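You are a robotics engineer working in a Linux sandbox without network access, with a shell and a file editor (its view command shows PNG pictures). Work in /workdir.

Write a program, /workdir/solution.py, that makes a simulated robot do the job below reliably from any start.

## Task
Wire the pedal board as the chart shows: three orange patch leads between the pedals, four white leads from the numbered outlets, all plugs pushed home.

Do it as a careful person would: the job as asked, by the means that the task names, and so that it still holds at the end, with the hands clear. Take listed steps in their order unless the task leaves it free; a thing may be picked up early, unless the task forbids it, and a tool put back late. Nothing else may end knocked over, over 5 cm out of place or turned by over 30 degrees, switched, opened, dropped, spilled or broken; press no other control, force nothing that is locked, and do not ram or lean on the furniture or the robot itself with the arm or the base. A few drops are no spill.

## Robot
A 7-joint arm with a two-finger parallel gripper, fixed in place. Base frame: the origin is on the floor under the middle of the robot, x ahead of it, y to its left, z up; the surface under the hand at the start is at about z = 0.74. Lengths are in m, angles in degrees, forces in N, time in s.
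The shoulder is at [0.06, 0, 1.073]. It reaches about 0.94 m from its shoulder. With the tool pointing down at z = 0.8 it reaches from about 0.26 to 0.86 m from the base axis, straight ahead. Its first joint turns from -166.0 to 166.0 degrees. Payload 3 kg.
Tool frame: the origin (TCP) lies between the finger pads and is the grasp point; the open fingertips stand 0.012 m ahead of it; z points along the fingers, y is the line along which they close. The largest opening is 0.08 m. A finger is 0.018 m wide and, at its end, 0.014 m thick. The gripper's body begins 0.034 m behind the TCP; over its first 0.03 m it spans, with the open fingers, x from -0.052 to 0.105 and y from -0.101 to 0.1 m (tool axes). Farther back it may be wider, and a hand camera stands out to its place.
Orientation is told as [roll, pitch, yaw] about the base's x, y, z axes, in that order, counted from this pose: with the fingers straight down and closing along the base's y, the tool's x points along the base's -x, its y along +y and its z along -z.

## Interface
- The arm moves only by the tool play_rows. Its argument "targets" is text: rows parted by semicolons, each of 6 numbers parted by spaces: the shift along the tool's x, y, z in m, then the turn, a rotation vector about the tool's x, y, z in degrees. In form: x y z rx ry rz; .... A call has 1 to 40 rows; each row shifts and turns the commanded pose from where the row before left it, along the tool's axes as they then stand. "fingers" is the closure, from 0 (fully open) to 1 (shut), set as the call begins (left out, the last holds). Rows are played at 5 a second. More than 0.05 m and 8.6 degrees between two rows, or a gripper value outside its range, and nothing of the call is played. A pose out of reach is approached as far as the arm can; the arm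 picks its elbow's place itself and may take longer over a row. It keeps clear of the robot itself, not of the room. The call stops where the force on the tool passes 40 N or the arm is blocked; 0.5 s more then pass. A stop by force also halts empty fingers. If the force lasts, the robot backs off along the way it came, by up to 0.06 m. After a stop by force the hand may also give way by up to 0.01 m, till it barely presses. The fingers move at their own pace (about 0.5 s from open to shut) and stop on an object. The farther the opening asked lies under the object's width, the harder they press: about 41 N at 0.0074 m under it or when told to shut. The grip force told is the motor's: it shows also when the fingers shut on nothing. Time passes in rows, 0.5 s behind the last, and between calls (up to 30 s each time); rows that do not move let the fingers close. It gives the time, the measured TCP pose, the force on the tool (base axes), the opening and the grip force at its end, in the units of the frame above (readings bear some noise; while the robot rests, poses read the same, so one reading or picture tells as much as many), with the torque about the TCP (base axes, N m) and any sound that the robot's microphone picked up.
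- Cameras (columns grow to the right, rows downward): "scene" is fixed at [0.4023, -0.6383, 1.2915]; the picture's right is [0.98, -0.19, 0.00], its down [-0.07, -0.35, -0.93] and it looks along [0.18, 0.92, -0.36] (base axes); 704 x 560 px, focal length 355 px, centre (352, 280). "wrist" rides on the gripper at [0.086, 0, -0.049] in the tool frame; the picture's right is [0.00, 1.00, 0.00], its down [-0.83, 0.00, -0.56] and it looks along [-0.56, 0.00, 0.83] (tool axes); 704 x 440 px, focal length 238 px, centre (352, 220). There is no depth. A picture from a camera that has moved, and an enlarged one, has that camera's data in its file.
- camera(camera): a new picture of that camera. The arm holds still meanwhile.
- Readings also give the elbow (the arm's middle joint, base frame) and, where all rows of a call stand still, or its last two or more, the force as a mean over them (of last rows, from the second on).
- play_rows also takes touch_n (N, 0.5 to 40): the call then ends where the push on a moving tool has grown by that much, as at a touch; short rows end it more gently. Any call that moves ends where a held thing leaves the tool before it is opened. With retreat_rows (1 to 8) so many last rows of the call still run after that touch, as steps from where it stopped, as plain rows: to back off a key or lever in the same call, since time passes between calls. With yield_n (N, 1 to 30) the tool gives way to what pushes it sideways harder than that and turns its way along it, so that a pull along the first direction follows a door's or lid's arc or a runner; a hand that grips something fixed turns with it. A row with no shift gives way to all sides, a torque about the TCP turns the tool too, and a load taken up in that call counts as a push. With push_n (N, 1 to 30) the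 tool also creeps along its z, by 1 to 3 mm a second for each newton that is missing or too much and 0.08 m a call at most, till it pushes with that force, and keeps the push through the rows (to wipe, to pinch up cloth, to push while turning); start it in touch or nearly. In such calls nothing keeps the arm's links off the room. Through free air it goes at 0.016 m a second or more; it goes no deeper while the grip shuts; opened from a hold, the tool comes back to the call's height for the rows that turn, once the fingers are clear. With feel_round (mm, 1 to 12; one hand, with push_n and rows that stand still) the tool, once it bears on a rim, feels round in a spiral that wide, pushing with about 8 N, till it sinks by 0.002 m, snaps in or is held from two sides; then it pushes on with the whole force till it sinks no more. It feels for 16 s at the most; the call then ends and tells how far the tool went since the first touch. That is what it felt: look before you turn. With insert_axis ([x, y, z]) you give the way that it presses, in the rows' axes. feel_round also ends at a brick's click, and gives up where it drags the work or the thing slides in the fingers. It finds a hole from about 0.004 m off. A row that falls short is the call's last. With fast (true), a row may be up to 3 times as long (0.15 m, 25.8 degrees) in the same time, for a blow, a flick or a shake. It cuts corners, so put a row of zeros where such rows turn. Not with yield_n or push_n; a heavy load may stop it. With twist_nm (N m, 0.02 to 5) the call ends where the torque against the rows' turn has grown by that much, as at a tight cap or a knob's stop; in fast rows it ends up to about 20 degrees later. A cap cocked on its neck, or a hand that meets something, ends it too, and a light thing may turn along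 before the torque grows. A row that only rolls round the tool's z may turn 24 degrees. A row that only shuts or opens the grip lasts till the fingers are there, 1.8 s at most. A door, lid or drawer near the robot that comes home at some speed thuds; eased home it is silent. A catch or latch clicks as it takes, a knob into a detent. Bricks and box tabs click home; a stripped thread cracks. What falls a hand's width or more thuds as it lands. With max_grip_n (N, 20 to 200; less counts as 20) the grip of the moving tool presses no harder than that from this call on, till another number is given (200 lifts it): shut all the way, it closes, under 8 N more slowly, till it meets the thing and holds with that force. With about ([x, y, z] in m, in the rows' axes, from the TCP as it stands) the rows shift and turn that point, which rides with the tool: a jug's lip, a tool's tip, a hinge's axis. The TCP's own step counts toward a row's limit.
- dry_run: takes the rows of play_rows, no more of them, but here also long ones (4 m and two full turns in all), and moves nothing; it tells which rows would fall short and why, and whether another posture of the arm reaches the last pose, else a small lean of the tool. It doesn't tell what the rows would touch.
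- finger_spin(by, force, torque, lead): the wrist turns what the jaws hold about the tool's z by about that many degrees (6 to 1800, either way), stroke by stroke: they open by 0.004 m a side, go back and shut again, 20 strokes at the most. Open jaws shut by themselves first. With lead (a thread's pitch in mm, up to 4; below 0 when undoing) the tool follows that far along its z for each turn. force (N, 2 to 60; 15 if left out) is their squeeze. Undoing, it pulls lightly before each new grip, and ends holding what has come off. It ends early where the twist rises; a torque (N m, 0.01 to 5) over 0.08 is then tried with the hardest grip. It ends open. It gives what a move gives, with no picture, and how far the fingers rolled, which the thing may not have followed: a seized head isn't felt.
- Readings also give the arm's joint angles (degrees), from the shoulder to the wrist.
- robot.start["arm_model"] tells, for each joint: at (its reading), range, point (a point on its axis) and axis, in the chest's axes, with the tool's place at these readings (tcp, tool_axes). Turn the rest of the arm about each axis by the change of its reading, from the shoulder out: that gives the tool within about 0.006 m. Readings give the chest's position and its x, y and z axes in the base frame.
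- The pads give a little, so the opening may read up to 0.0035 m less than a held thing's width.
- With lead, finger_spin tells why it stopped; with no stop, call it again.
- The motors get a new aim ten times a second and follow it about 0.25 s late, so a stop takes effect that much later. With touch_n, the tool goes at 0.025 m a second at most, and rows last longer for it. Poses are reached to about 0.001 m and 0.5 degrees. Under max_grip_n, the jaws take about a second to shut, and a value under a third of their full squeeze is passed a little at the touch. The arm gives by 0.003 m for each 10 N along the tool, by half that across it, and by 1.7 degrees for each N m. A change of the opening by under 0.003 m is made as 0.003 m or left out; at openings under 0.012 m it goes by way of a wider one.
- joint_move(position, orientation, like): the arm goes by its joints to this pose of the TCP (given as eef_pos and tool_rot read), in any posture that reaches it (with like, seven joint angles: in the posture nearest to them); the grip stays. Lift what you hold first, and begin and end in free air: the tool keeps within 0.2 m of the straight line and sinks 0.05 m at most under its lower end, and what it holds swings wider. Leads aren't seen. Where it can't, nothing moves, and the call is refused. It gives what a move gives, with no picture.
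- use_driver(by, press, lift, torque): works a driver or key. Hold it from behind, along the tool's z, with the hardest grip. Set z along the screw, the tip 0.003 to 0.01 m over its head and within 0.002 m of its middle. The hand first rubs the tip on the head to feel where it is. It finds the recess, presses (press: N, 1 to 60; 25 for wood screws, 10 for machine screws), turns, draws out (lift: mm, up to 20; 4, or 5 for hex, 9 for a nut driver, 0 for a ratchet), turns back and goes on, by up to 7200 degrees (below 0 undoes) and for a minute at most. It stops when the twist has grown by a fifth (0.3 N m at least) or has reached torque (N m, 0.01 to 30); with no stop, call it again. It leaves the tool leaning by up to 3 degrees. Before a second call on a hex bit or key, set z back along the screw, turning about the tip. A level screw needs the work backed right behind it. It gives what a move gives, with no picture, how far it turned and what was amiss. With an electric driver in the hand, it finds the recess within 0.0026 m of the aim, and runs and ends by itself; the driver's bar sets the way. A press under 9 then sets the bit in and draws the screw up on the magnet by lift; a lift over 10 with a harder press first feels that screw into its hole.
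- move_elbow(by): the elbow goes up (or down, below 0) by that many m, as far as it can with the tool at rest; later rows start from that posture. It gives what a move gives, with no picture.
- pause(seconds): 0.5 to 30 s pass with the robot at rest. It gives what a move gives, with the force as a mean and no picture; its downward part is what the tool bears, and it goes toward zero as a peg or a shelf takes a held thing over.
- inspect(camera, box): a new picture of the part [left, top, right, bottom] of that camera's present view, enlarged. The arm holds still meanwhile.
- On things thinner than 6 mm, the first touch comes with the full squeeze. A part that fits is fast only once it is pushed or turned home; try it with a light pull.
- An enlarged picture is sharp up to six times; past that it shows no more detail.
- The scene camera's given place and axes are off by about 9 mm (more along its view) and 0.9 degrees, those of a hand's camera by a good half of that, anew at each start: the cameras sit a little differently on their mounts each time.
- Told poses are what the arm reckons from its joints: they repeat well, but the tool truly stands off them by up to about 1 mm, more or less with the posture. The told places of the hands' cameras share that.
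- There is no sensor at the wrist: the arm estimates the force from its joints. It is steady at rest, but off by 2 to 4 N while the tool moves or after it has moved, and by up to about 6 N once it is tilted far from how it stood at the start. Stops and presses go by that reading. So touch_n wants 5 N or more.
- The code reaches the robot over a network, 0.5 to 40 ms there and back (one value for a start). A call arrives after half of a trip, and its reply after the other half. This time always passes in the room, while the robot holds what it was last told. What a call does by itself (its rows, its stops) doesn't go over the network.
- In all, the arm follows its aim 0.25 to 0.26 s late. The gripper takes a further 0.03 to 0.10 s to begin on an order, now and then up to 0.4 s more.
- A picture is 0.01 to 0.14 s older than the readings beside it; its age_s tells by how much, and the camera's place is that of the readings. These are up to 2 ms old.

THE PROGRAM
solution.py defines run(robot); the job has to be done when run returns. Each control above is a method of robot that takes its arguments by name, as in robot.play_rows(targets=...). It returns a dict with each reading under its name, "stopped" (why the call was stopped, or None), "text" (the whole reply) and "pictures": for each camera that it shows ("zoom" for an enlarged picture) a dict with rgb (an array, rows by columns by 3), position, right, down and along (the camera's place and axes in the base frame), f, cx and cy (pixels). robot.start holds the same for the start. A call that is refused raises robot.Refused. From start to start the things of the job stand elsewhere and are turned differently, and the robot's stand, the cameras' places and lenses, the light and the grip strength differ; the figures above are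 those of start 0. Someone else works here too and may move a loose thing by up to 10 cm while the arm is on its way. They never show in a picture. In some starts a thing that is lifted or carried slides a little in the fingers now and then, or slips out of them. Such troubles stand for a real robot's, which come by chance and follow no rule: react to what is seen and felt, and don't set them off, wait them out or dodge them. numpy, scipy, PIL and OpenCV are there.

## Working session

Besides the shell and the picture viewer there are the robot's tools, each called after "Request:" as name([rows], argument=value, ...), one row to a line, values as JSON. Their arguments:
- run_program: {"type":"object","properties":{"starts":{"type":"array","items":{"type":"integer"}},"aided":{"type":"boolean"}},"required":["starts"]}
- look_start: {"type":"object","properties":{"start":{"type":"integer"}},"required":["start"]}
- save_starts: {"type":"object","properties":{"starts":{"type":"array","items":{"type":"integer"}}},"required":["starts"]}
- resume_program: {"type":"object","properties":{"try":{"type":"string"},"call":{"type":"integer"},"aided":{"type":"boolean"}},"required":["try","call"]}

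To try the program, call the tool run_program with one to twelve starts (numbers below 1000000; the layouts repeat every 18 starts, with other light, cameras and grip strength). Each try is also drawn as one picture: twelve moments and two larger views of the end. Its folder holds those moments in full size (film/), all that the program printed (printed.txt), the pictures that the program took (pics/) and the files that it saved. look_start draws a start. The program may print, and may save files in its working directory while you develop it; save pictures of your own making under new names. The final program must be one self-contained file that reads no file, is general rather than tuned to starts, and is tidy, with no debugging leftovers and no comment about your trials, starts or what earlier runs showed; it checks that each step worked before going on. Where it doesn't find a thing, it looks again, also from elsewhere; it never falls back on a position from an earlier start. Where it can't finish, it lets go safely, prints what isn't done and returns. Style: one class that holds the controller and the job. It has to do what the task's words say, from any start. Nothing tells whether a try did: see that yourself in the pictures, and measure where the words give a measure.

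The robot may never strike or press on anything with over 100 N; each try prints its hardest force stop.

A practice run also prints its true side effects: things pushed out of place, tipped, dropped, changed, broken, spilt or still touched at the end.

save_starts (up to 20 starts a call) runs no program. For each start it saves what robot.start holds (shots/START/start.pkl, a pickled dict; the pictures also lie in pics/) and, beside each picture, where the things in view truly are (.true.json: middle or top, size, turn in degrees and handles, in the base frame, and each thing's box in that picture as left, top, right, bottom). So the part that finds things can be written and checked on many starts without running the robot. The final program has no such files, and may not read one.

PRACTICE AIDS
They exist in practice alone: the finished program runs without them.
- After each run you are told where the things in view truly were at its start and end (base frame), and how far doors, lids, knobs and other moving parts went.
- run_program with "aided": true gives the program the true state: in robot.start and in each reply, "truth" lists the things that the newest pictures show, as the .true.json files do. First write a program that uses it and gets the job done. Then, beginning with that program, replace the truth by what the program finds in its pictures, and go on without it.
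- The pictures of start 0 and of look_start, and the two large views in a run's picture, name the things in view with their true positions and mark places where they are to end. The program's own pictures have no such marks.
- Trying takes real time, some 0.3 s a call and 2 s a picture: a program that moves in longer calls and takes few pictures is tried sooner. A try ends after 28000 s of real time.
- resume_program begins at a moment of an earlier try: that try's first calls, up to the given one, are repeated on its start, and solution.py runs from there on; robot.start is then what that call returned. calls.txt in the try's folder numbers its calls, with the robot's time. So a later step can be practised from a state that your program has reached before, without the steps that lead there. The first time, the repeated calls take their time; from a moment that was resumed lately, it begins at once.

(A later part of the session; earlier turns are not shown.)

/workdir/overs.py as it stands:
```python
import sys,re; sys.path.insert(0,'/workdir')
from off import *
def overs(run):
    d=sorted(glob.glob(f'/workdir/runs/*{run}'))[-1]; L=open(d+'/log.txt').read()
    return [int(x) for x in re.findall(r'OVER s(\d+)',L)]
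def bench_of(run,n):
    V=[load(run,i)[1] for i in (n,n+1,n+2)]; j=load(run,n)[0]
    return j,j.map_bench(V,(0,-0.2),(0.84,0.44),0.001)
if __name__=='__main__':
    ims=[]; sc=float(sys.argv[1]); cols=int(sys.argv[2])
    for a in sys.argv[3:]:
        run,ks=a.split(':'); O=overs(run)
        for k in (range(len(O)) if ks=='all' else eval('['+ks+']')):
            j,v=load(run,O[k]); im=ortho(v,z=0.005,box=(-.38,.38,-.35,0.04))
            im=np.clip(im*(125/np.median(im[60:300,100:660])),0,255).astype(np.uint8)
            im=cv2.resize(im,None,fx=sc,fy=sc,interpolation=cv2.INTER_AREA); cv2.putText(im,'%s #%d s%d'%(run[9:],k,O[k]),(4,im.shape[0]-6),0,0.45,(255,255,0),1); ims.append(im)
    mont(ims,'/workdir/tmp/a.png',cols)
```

View /workdir/tmp/a.png

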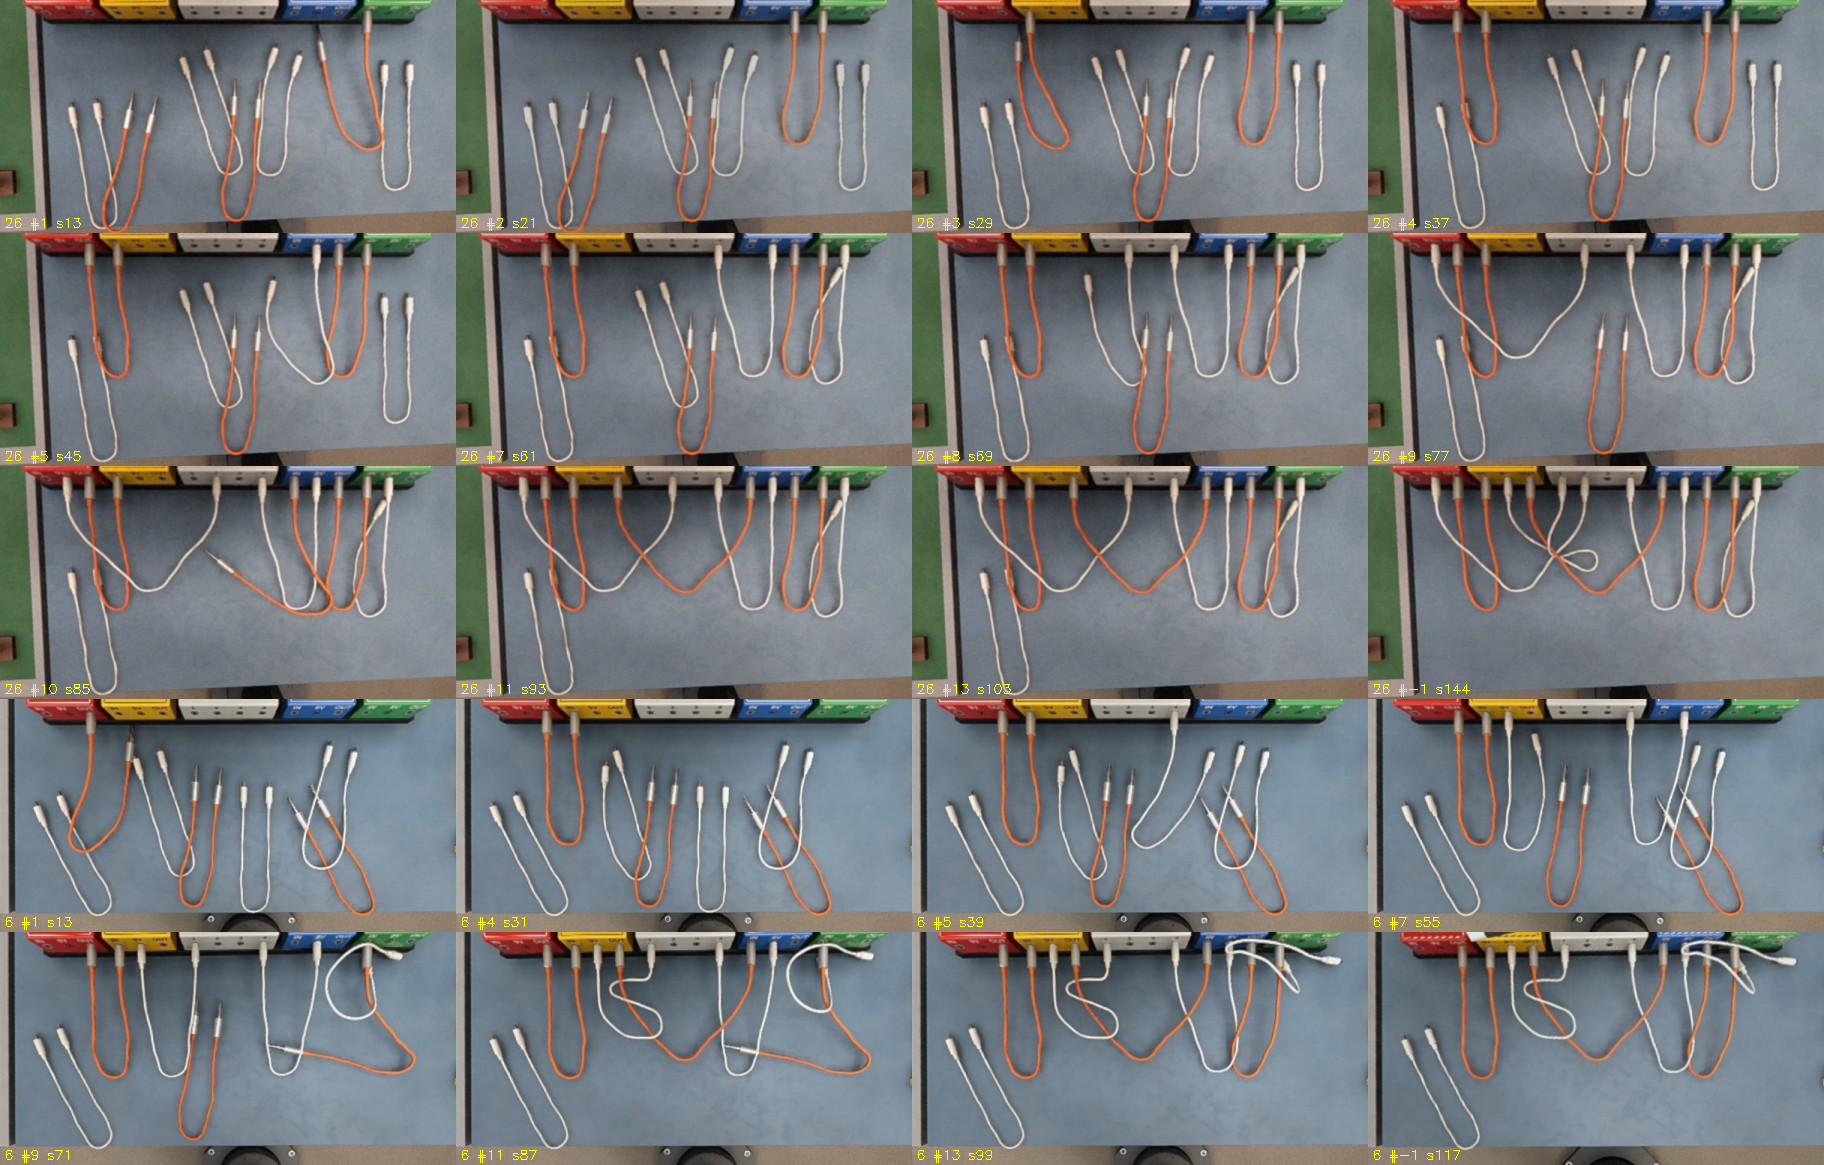

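```bash
cd /workdir; ls; wc -l src/*.py devjob.py off.py overs.py; cat src/00_head.py src/10_arm.py
```

```text
__pycache__
build.sh
core.py
dev.py
devjob.py
geo.py
mont.py
off.py
overs.py
pics
runs
shots
solution.py
src
start0
tmp
  126 src/00_head.py
   84 src/10_arm.py
  168 src/20_board.py
   91 src/30_fit.py
  178 src/40_leads.py
  133 src/50_grasp.py
   80 src/60_plug.py
   39 src/70_job.py
   64 devjob.py
   38 off.py
   17 overs.py
 1018 total
"""Wire the pedal board as its chart shows.

The sockets serve as a target to place the board and to calibrate the wrist camera.  All later work is
done in the board's frame: its origin is on the bench under the middle of the row of sockets, x runs to
the right along that row, y into the board and z up.  A heading of 0 points at the board.
"""
import functools
import itertools
from types import SimpleNamespace as Record

import cv2
import numpy as np
from scipy.optimize import least_squares
from scipy.spatial.transform import Rotation

UP = np.array([0.0, 0.0, 1.0])
INTO = np.array([0.0, 1.0, 0.0])
ALONG = np.array([1.0, 0.0, 0.0])

# The board (m).
BENCH_Z = 0.74
SOCKET_Z = 0.0432
PEDAL_TOP = 0.0665
BOARD_HALF = 0.31
PEDAL_X = (-0.240, -0.132, 0.132, 0.240)
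SOCKET_X = np.array([-273, -240, -207, -165, -132, -99, -51, -17, 17, 51, 99, 132, 165, 207, 240, 273]) / 1000
SOCKET_NAMES = ("FUZZ IN", "FUZZ 9V", "FUZZ OUT", "DRIVE IN", "DRIVE 9V", "DRIVE OUT", "outlet 1", "outlet 2",
                "outlet 3", "outlet 4", "CHORUS IN", "CHORUS 9V", "CHORUS OUT", "ECHO IN", "ECHO 9V", "ECHO OUT")
SOCKET_KINDS = tuple("patch" if name.endswith(("IN", "OUT")) else "power" for name in SOCKET_NAMES)
SOCKETS = np.column_stack([SOCKET_X, np.zeros(16), np.full(16, SOCKET_Z)])

# The plugs (m): half, tip and boot are lengths from the middle of the body; the others are radii.
PLUGS = {"patch": Record(half=0.016, tip=0.046, boot=0.025, radius=0.0065, collar=0.0055, pin=0.0031, cord=0.0025),
         "power": Record(half=0.01325, tip=0.02275, boot=0.0225, radius=0.0055, collar=0.004, pin=0.0027, cord=0.0018)}
CORD_LENGTH = 0.36
MAP_Z = 0.005

# The arm (m).
CAMERA_AT = np.array([0.086, 0.0, -0.049])
FINGER_AHEAD = 0.012
FINGER_HALF_WIDTH = 0.009
FINGER_THICK = 0.014
FULL_OPENING = 0.08
MAX_STRETCH = 0.695
CARRY_Z = 0.075
TOOL_DOWN = np.diag([-1.0, 1.0, -1.0])


def turn(axes, angles):
    return Rotation.from_euler(axes, angles, degrees=True).as_matrix()


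def attitude(heading=0.0, lean=0.0, roll=0.0):
    """Tool axes in the board's frame: the camera trails the heading; lean points the fingers ahead."""
    return turn("ZYX", [heading, roll, lean]) @ turn("z", 90) @ TOOL_DOWN


def direction(heading):
    angle = np.radians(heading)
    return np.stack([-np.sin(angle), np.cos(angle), np.zeros_like(angle)], -1)


def heading_of(vector):
    return np.degrees(np.arctan2(-vector[..., 0], vector[..., 1]))


def unit(vector):
    return vector / np.linalg.norm(vector, axis=-1, keepdims=True)


def grid(*ranges):
    return np.stack(np.meshgrid(*ranges, indexing="ij"), -1).reshape(-1, len(ranges))


def wrap(angle):
    return (angle + 180) % 360 - 180


def ramp(value, low, high):
    return np.clip((value - low) / (high - low), 0, 1)


def project(view, points):
    """Pixels of points in a view; what lies behind the camera lands far outside the picture."""
    local = (np.asarray(points) - view.at) @ view.axes
    depth = local[..., 2:]
    return np.where(depth > 0.01, local[..., :2] / np.maximum(depth, 0.01) * view.f + view.centre, -1e4)


def cast(view, pixels, point, normal):
    """Where the rays of pixels meet a plane."""
    pixels = np.asarray(pixels, float)
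    rays = np.concatenate([(pixels - view.centre) / view.f, np.ones(pixels.shape[:-1] + (1,))], -1) @ view.axes.T
    return view.at + rays * (((point - view.at) @ normal) / (rays @ normal))[..., None]


def sample(image, pixels, outside=0):
    """Values of an image at fractional pixels of any shape."""
    flat = np.asarray(pixels, np.float32).reshape(-1, 2)
    count = len(flat)
    flat = np.pad(flat, ((0, -count % 1024), (0, 0))).reshape(-1, 1024, 2)
    values = cv2.remap(image, flat, None, cv2.INTER_LINEAR, borderValue=(outside,) * 4)
    return values.reshape((-1,) + image.shape[2:])[:count].reshape(np.shape(pixels)[:-1] + image.shape[2:])


def rectify(view, image, corner, across, down, size, outside=0):
    """A view's image laid on a plane: pixel (column, row) is at corner + column * across + row * down."""
    lens = np.array([[view.f, 0, view.centre[0]], [0, view.f, view.centre[1]], [0, 0, 1]])
    plane = lens @ view.axes.T @ np.column_stack([across, down, corner - view.at])
    flat = cv2.warpPerspective(image, plane, size, flags=cv2.INTER_LINEAR | cv2.WARP_INVERSE_MAP,
                               borderValue=(outside,) * 4)
    depth = plane[2, 0] * np.arange(size[0]) + plane[2, 1] * np.arange(size[1])[:, None] + plane[2, 2]
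    flat[depth < 0.01] = outside
    return flat


def peak(scores):
    """Fractional (column, row) and height of the maximum of a map; None if it lies on the rim."""
    row, column = np.unravel_index(scores.argmax(), scores.shape)
    if not (0 < row < scores.shape[0] - 1 and 0 < column < scores.shape[1] - 1):
        return None
    offsets = [0.5 * (a - c) / min(a - 2 * b + c, -1e-9)
               for a, b, c in (scores[row, column - 1:column + 2], scores[row - 1:row + 2, column])]
    return np.array([column, row]) + offsets, scores[row, column]


class PedalBoardJob:
    """Holds the controller, the perception and the job."""

    def __init__(self, robot):
        self.robot = robot
        self.reading = robot.start
        self.board = np.array([0.0, 0.0, BENCH_Z, 0.0])
        self.mount = np.zeros(6)
        self.aim = self.measured_in_base()
        self.wires, self.leads, self.home, self.bench = [], [], set(), None
        self.shoulder = np.array(robot.start["chest position"]) + robot.start["arm_model"]["point"][0]

    # ------------------------------------------------------------------ moving

    def to_board(self, position, axes, board=None):
        board = self.board if board is None else board
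        spin = turn("z", board[3])
        return (position - board[:3]) @ spin, spin.T @ axes

    def measured_in_base(self):
        return np.array(self.reading["eef_pos"]), turn("xyz", self.reading["tool_rot"]) @ TOOL_DOWN

    def pose(self):
        return self.to_board(*self.measured_in_base())

    def aimed(self):
        return self.to_board(*self.aim)

    def force(self):
        return np.array(self.reading["contact_force"]) @ turn("z", self.board[3])

    def rows_through(self, poses, step):
        position, axes = self.aimed()
        rows = []
        for goal, goal_axes in poses:
            spin = Rotation.from_matrix(axes.T @ goal_axes).as_rotvec()
            count = int(max(np.linalg.norm(goal - position) / step, np.degrees(np.linalg.norm(spin)) / 8.4)) + 1
            for _ in range(count):
                rows.append(np.r_[(goal - position) @ axes / count, np.degrees(spin) / count])
                axes = axes @ Rotation.from_rotvec(spin / count).as_matrix()
            position = goal
        return rows

    def play(self, rows, goal, opening=None, **options):
        """Plays rows that end at the goal pose and tells whether they ran through."""
        if opening is not None:
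            options["fingers"] = float(np.clip(1 - opening / FULL_OPENING, 0, 1))
        for first in range(0, len(rows), 40):
            text = "; ".join(" ".join(f"{value:.6f}" for value in row) for row in rows[first:first + 40])
            self.reading = self.robot.play_rows(targets=text, **options)
            if self.reading["stopped"]:
                break
        spin = turn("z", self.board[3])
        begin, self.aim = self.aim[0], (spin @ goal[0] + self.board[:3], spin @ goal[1])
        if "on the row's line" in self.reading["text"]:
            line = self.aim[0] - begin
            share = (self.measured_in_base()[0] - begin) @ line / max(line @ line, 1e-12)
            self.aim = begin + share * line, self.aim[1]
        elif self.reading["stopped"] or "commanded pose is now" in self.reading["text"]:
            self.aim = self.measured_in_base()
        return not self.reading["stopped"]

    def move(self, *poses, step=0.048, rest=0, **options):
        return self.play(self.rows_through(poses, step) + [np.zeros(6)] * rest, poses[-1], **options)

    def set_opening(self, opening):
        return self.play([np.zeros(6)], self.aimed(), opening=opening)

    # ------------------------------------------------------------------ pictures

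    def view_of(self, picture, board=None, mount=None):
        """A picture with its camera's place in the board's frame, set right by the mount's calibration."""
        mount = self.mount if mount is None else mount
        told = Rotation.from_matrix(np.column_stack([picture["right"], picture["down"], picture["along"]]))
        at, axes = self.to_board(picture["position"] + told.apply(mount[:3]),
                                 (told * Rotation.from_rotvec(mount[3:])).as_matrix(), board)
        return Record(rgb=np.ascontiguousarray(picture["rgb"]), at=at, axes=axes, f=picture["f"],
                      centre=np.array([picture["cx"], picture["cy"]]) - 0.5, picture=picture)

    def shoot(self, box=None):
        if box is None:
            return self.view_of(self.robot.camera(camera="wrist")["pictures"]["wrist"])
        return self.view_of(self.robot.inspect(camera="wrist", box=[int(v) for v in box])["pictures"]["zoom"])
```

```bash
cd /workdir; cat src/20_board.py src/30_fit.py
```

```text
    # ------------------------------------------------------------------ finding the board

    @staticmethod
    def pedal_colours(rgb):
        """How red, yellow, blue and green each pixel is, with the picture's colour cast taken out."""
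        image = cv2.GaussianBlur(rgb, (0, 0), 0.8).astype(np.float32)
        pixels = image[::4, ::4].reshape(-1, 3)
        light, top = pixels.mean(1), pixels.max(1)
        pale = (light > np.percentile(light, 60)) & (top < 250) & (pixels.min(1) > 0.55 * top)
        if pale.sum() > 50:
            image /= np.median(pixels[pale] / light[pale, None], 0)
        r, g, b = cv2.split(image + 6)
        return cv2.merge([ramp(r / np.maximum(g, b), 1.6, 2.2) * ramp(b / g, 0.6, 0.8),
                          ramp(np.minimum(r, 1.25 * g) / b, 1.7, 2.3) * ramp(g / r, 0.62, 0.72),
                          ramp(b / r, 1.9, 2.6) * ramp(b / g, 1.3, 1.5),
                          ramp(g / np.maximum(r, b), 1.2, 1.45)])

    def place_by_colours(self, views, reach, spins, cell):
        """Moves the board's frame to the best row of red, yellow, blue and green; returns the match, 0 to 1."""
        side = int(2 * reach / cell)
        corner = np.array([-reach, -reach, SOCKET_Z])
        colours = np.max([rectify(view, self.pedal_colours(view.rgb), corner, cell * ALONG, cell * INTO, (side, side))
                          for view in views], 0)
        colours = cv2.split(cv2.GaussianBlur(colours, (0, 0), 0.028 / cell) + np.float32(0.03))
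        best = (-1.0,)
        for spin in spins:
            match = 1.0
            for colour, x in zip(colours, PEDAL_X):
                shift = turn("z", spin) @ [x, 0.042, 0] / cell
                match = match * cv2.warpAffine(colour, np.array([[1, 0, -shift[0]], [0, 1, -shift[1]]]), (side, side))
            row, column = np.unravel_index(match.argmax(), match.shape)
            best = max(best, (match[row, column] ** 0.25, column * cell - reach, row * cell - reach, spin))
        if best[0] > 0.4:
            self.shift_board(best[1], best[2], 0, best[3])
        return best[0]

    def shift_board(self, x, y, z, spin):
        self.board = self.board + np.r_[turn("z", self.board[3]) @ [x, y, z], spin]

    @staticmethod
    def socket_match(face, kind, cell, blur):
        """Correlation of a rectified face with the rings of a socket, for each pixel as the middle."""
        half = int(0.0052 / cell)
        radius = np.hypot(*np.mgrid[-2 * half:2 * half + 1, -2 * half:2 * half + 1]) * cell
        if kind == "patch":
            rings = np.select([radius < 0.0033, radius < 0.0062], [0.1, 1.0], 0.5)
        else:
            rings = np.select([radius < 0.0029, radius < 0.0042, radius < 0.0056], [0.1, 1.0, 0.1], 0.7)
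        rings = cv2.GaussianBlur(rings.astype(np.float32), (0, 0), blur / cell)[half:-half, half:-half]
        disc = (radius[half:-half, half:-half] <= 0.0052).astype(np.float32)
        rings = (rings - np.average(rings, weights=disc)) * disc
        grey = face.min(2).astype(np.float32)
        mean = cv2.filter2D(grey, -1, disc / disc.sum())
        spread = np.maximum(cv2.filter2D(grey * grey, -1, disc / disc.sum()) - mean * mean, 0) + 9
        return cv2.filter2D(grey, -1, rings / np.linalg.norm(rings)) / np.sqrt(spread * disc.sum())

    def place_by_sockets(self, view):
        """Moves the board's frame to where the whole row of sockets fits a view; returns the mean match."""
        cell, corner = 0.0006, np.array([-0.33, 0, SOCKET_Z + 0.05])
        face = rectify(view, view.rgb, corner, cell * ALONG, -cell * UP, (1100, 166))
        maps = {kind: cv2.dilate(self.socket_match(face, kind, cell, 0.0009), np.ones((3, 3)))
                for kind in ("patch", "power")}
        best = (-1.0,)
        y, z, x = np.meshgrid(np.arange(-0.03, 0.031, 0.002), np.arange(-0.008, 0.009, 0.004),
                              np.arange(-0.016, 0.017, 0.001))
        shifts = np.column_stack([x.ravel(), y.ravel(), z.ravel()])
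        for spin in np.arange(-5, 5.1, 0.4):
            match = 0
            for socket, kind in zip(SOCKETS @ turn("z", spin).T, SOCKET_KINDS):
                rays = socket + shifts - view.at
                spots = view.at - corner - rays * (view.at[1] / rays[:, 1:2])
                match = match + sample(maps[kind], spots[:, [0, 2]] * [1 / cell, -1 / cell]) / 16
            best = max(best, (match.max(), *shifts[match.argmax()], spin))
        if best[0] > 0.45:
            self.shift_board(*best[1:])
        return best[0]

    def spot_socket(self, view, index, within):
        """The pixel of an empty socket's middle, if it shows within that distance of where it is expected."""
        pixel = project(view, SOCKETS[index])
        grain = np.linalg.norm(SOCKETS[index] - view.at) / view.f
        if grain > 0.0017 or (pixel < 12).any() or (pixel > np.array(view.rgb.shape[1::-1]) - 12).any():
            return None
        cell = 0.00025
        rim, half = int(0.0055 / cell), int((within + 0.0055) / cell)
        corner = SOCKETS[index] + half * cell * (UP - ALONG)
        face = rectify(view, view.rgb, corner, cell * ALONG, -cell * UP, (2 * half + 1,) * 2)
        found = peak(self.socket_match(face, SOCKET_KINDS[index], cell, 0.0003 + 0.4 * grain)[rim:-rim, rim:-rim])
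        if found is None or found[1] < 0.62:
            return None
        column, row = (found[0] + rim) * cell
        return project(view, corner + column * ALONG - row * UP)

    def adjust(self, pictures, within):
        """Fits the board's place and the camera's mount to the sockets; returns their number and the misfit."""
        sightings = []
        for picture in pictures:
            view = self.view_of(picture)
            spots = {index: self.spot_socket(view, index, within) for index in range(16)}
            spots = {index: pixel for index, pixel in spots.items() if pixel is not None}
            if spots:
                sightings.append((picture, SOCKETS[list(spots)], np.array(list(spots.values()))))
        count = sum(len(points) for _, points, _ in sightings)
        if count < 6:
            return count, np.inf

        def misfit(values):
            parts = [(project(self.view_of(picture, values[:4], values[4:]), points) - pixels).ravel()
                     * 240 / picture["f"] for picture, points, pixels in sightings]
            priors = np.r_[(values[2] - BENCH_Z) / 0.004, values[4:7] / 0.006, values[7:] / 0.01]
            return np.concatenate(parts + [0.15 * priors])

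        fit = least_squares(misfit, np.r_[self.board, self.mount], loss="soft_l1", f_scale=0.3,
                            x_scale=[0.001] * 3 + [0.1] + [0.001] * 6, max_nfev=30)
        self.board, self.mount = fit.x[:4], fit.x[4:]
        return count, np.median(np.abs(fit.fun[:2 * count]))

    def spot_board(self):
        """Places the board roughly by its colours, looking about with the hand until they show."""
        pictures = self.robot.start["pictures"]
        position, axes = self.aimed()
        for swing in (None, 25, -25, 50, -50, -75, -100):
            if swing is not None:
                spin = turn("z", swing)
                self.move((spin @ position * [1, 1, 0] + 0.36 * UP, spin @ axes))
                pictures = {name: self.robot.camera(camera=name)["pictures"][name] for name in ("wrist", "scene")}
            if self.place_by_colours([self.view_of(p) for p in pictures.values()], 1.1, range(0, 360, 4), 0.008) > 0.4:
                return True
        return False

    def survey_board(self):
        """Places the board exactly and calibrates the camera from views that are turned against each other."""
        if not self.spot_board():
            return False
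        for back, height in ((0.19, 0.19), (0.17, 0.17), (0.21, 0.21), (0.15, 0.16)):
            self.move((np.array([0, -back, height]), attitude(0, 15)), rest=1, opening=FULL_OPENING)
            picture = self.shoot().picture
            self.place_by_colours([self.view_of(picture)], 0.5, np.arange(-15, 15.1, 1), 0.004)
            if self.place_by_sockets(self.view_of(picture)) > 0.45 and self.adjust([picture], 0.003)[1] < 0.4:
                break
        else:
            return False
        pictures = [picture]
        for x, y, z, heading, lean, roll in ((-0.07, -0.11, 0.12, -32, 14, -10), (0, -0.09, 0.17, 0, -18, 0),
                                             (0.07, -0.11, 0.12, 32, 14, 10), (0, -0.12, 0.12, 0, 0, 0)):
            self.move((np.array([x, y, z]), attitude(heading, lean, roll)), rest=2)
            pictures.append(self.shoot_at(SOCKETS[7:9].mean(0), 1.7).picture)
            self.adjust(pictures, 0.007)
        count, misfit = self.adjust(pictures, 0.002)
        return count >= 20 and misfit < 0.3

    def shoot_at(self, point, zoom):
        """An enlarged picture round a point."""
        lens = self.robot.start["pictures"]["wrist"]
        size = np.array(lens["rgb"].shape[1::-1])
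        view = self.hand_view(*self.pose())
        half = size / zoom / 2
        middle = np.clip(project(view, point), half, size - half)
        return self.shoot(np.r_[middle - half, middle + half].round())

    def hand_view(self, position, axes):
        """The wrist camera's whole view, without a picture, for a pose of the tool."""
        lens = self.robot.start["pictures"]["wrist"]
        told = turn("y", -34.2) @ turn("z", 90)
        return Record(at=position + axes @ (CAMERA_AT + told @ self.mount[:3]), f=lens["f"],
                      axes=axes @ told @ Rotation.from_rotvec(self.mount[3:]).as_matrix(),
                      centre=np.array([lens["cx"], lens["cy"]]) - 0.5)

    # ------------------------------------------------------------------ a plug's exact pose

    @staticmethod
    def outline(kind, held):
        """Edge points of a plug and their tangents, as (along, toward the eye, sideways), with weights."""
        shape = PLUGS[kind]
        edge = shape.half - 0.001
        points, tangents, weights = [], [], []
        for along, radius, span, weight in ((-shape.boot, 0.003, 90, 0.7), (-shape.half, shape.collar, 60, 0.9),
                                            (-edge, shape.radius, 105, 1.0), (edge, shape.radius, 60, 1.6),
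                                            (shape.tip - 0.0025, shape.pin, 60, 0.3)):
            for angle in np.radians(np.arange(-span, span + 1, 15)):
                points.append([along, radius * np.cos(angle), radius * np.sin(angle)])
                tangents.append([0, -np.sin(angle), np.cos(angle)])
                weights.append(weight)
        for begin, end, count, weight in (((-shape.boot, 0.003), (-shape.half, 0.004), 4, 1.0),
                                          ((-edge, shape.radius), (edge, shape.radius), 0 if held else 10, 1.0),
                                          ((0.026, shape.pin), (0.043, shape.pin), 4 if kind == "patch" else 0, 0.5)):
            run = np.subtract(end, begin)
            for share, side in itertools.product(np.linspace(0.1, 0.9, count), (-1, 1)):
                along, radius = begin + share * run
                points.append([along, 0, side * radius])
                tangents.append([run[0], 0, side * run[1]])
                weights.append(weight)
        return np.array(points), unit(np.array(tangents)), np.array(weights) / np.sum(weights)

    @staticmethod
    def edge_field(view, grain):
        """Edges of a picture as doubled-angle vectors, of a length near one wherever an edge is distinct."""
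        image = cv2.GaussianBlur(np.log(view.rgb.astype(np.float32) + 12), (0, 0), grain)
        gx, gy = (cv2.Sobel(image, -1, *order, scale=grain / 8) for order in ((1, 0), (0, 1)))
        xx, yy, xy = (gx * gx).sum(2), (gy * gy).sum(2), (gx * gy).sum(2)
        strength = np.sqrt(xx + yy) + 1e-6
        scale = strength * (strength + 0.04)
        return cv2.merge([(yy - xx) / scale, -2 * xy / scale])

    def outline_match(self, view, field, outline, places, axes):
        """How well each of many poses of a plug lies on the edges of a view."""
        points, tangents, weights = outline
        sideways = unit(np.cross(axes, view.at - places))
        frames = np.stack([axes, np.cross(sideways, axes), sideways], 1)
        spots = places[:, None] + points @ frames
        pixels = project(view, spots)
        dx, dy = np.moveaxis(project(view, spots + 0.0005 * tangents @ frames) - pixels, -1, 0)
        edges = sample(field, pixels)
        return ((edges[..., 0] * (dx * dx - dy * dy) + edges[..., 1] * 2 * dx * dy) / (dx * dx + dy * dy + 1e-9)) @ weights

    def fit_outline(self, views, kind, pose_of, spread, held=False):
        """Searches, coarse to fine, the offsets for which pose_of lays a plug on the edges; gives them and the match."""
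        outline = self.outline(kind, held)
        middle = pose_of(np.zeros((1, len(spread))))[0][0]
        scales = [view.f / np.linalg.norm(middle - view.at) for view in views]
        fields = [self.edge_field(view, max(0.00012 * scale, 0.9)) for view, scale in zip(views, scales)]
        random = np.random.default_rng(0)
        offsets = random.normal(size=(4000, len(spread))) * spread
        offsets[0] = 0
        for blur in (0.0005, 0.0004, 0.0003, 0.0002, 0.00015, 0.0001, 0.0001, 0.0001, 0.0001):
            places, axes = pose_of(offsets)
            match = np.mean([self.outline_match(view, cv2.GaussianBlur(field, (0, 0), blur * scale), outline, places, axes)
                             for view, field, scale in zip(views, fields, scales)], 0)
            order = np.argsort(0.003 * np.square(offsets / spread).sum(1) - match)[:30]
            best, score = offsets[order], match[order[0]]
            parents = best[random.integers(30, size=(3, 500))]
            jitter = random.normal(size=parents[0].shape) * np.array(spread) * blur / 0.005
            offsets = np.vstack([best, parents[0] + 0.6 * (parents[1] - parents[2]) + jitter])
        return best[:8].mean(0), score

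    def fit_lying(self, views, plug, spread=(0.0012, 0.0012, 0.002, 2.5, 4)):
        """A plug's pose from close views, starting from a rough one."""
        def pose_of(offsets):
            pitch = np.radians(plug.pitch + offsets[:, 4:])
            return plug.at + offsets[:, :3], direction(plug.heading + offsets[:, 3]) * np.cos(pitch) + UP * np.sin(pitch)

        offsets, match = self.fit_outline(views, plug.kind, pose_of, spread)
        return Record(kind=plug.kind, at=plug.at + offsets[:3], heading=plug.heading + offsets[3],
                      pitch=plug.pitch + offsets[4], match=match)

    def fit_held(self, views, held):
        """Where a plug sits between the fingers: its middle in the tool's frame and the lean that levels it."""
        def pose_of(offsets):
            lean = np.radians(held.lean + offsets[:, 3])
            return held.at + offsets[:, :3], np.column_stack([-np.cos(lean), np.zeros_like(lean), np.sin(lean)])

        offsets, match = self.fit_outline(views, held.kind, pose_of, (0.002, 0.0006, 0.0015, 5), held=True)
        return Record(kind=held.kind, at=held.at + offsets[:3], lean=held.lean + offsets[3], match=match)

    def from_tool(self, view):
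        """The same view with its camera's place in the tool's frame."""
        position, axes = self.pose()
        return Record(**{**vars(view), "at": (view.at - position) @ axes, "axes": axes.T @ view.axes})
```

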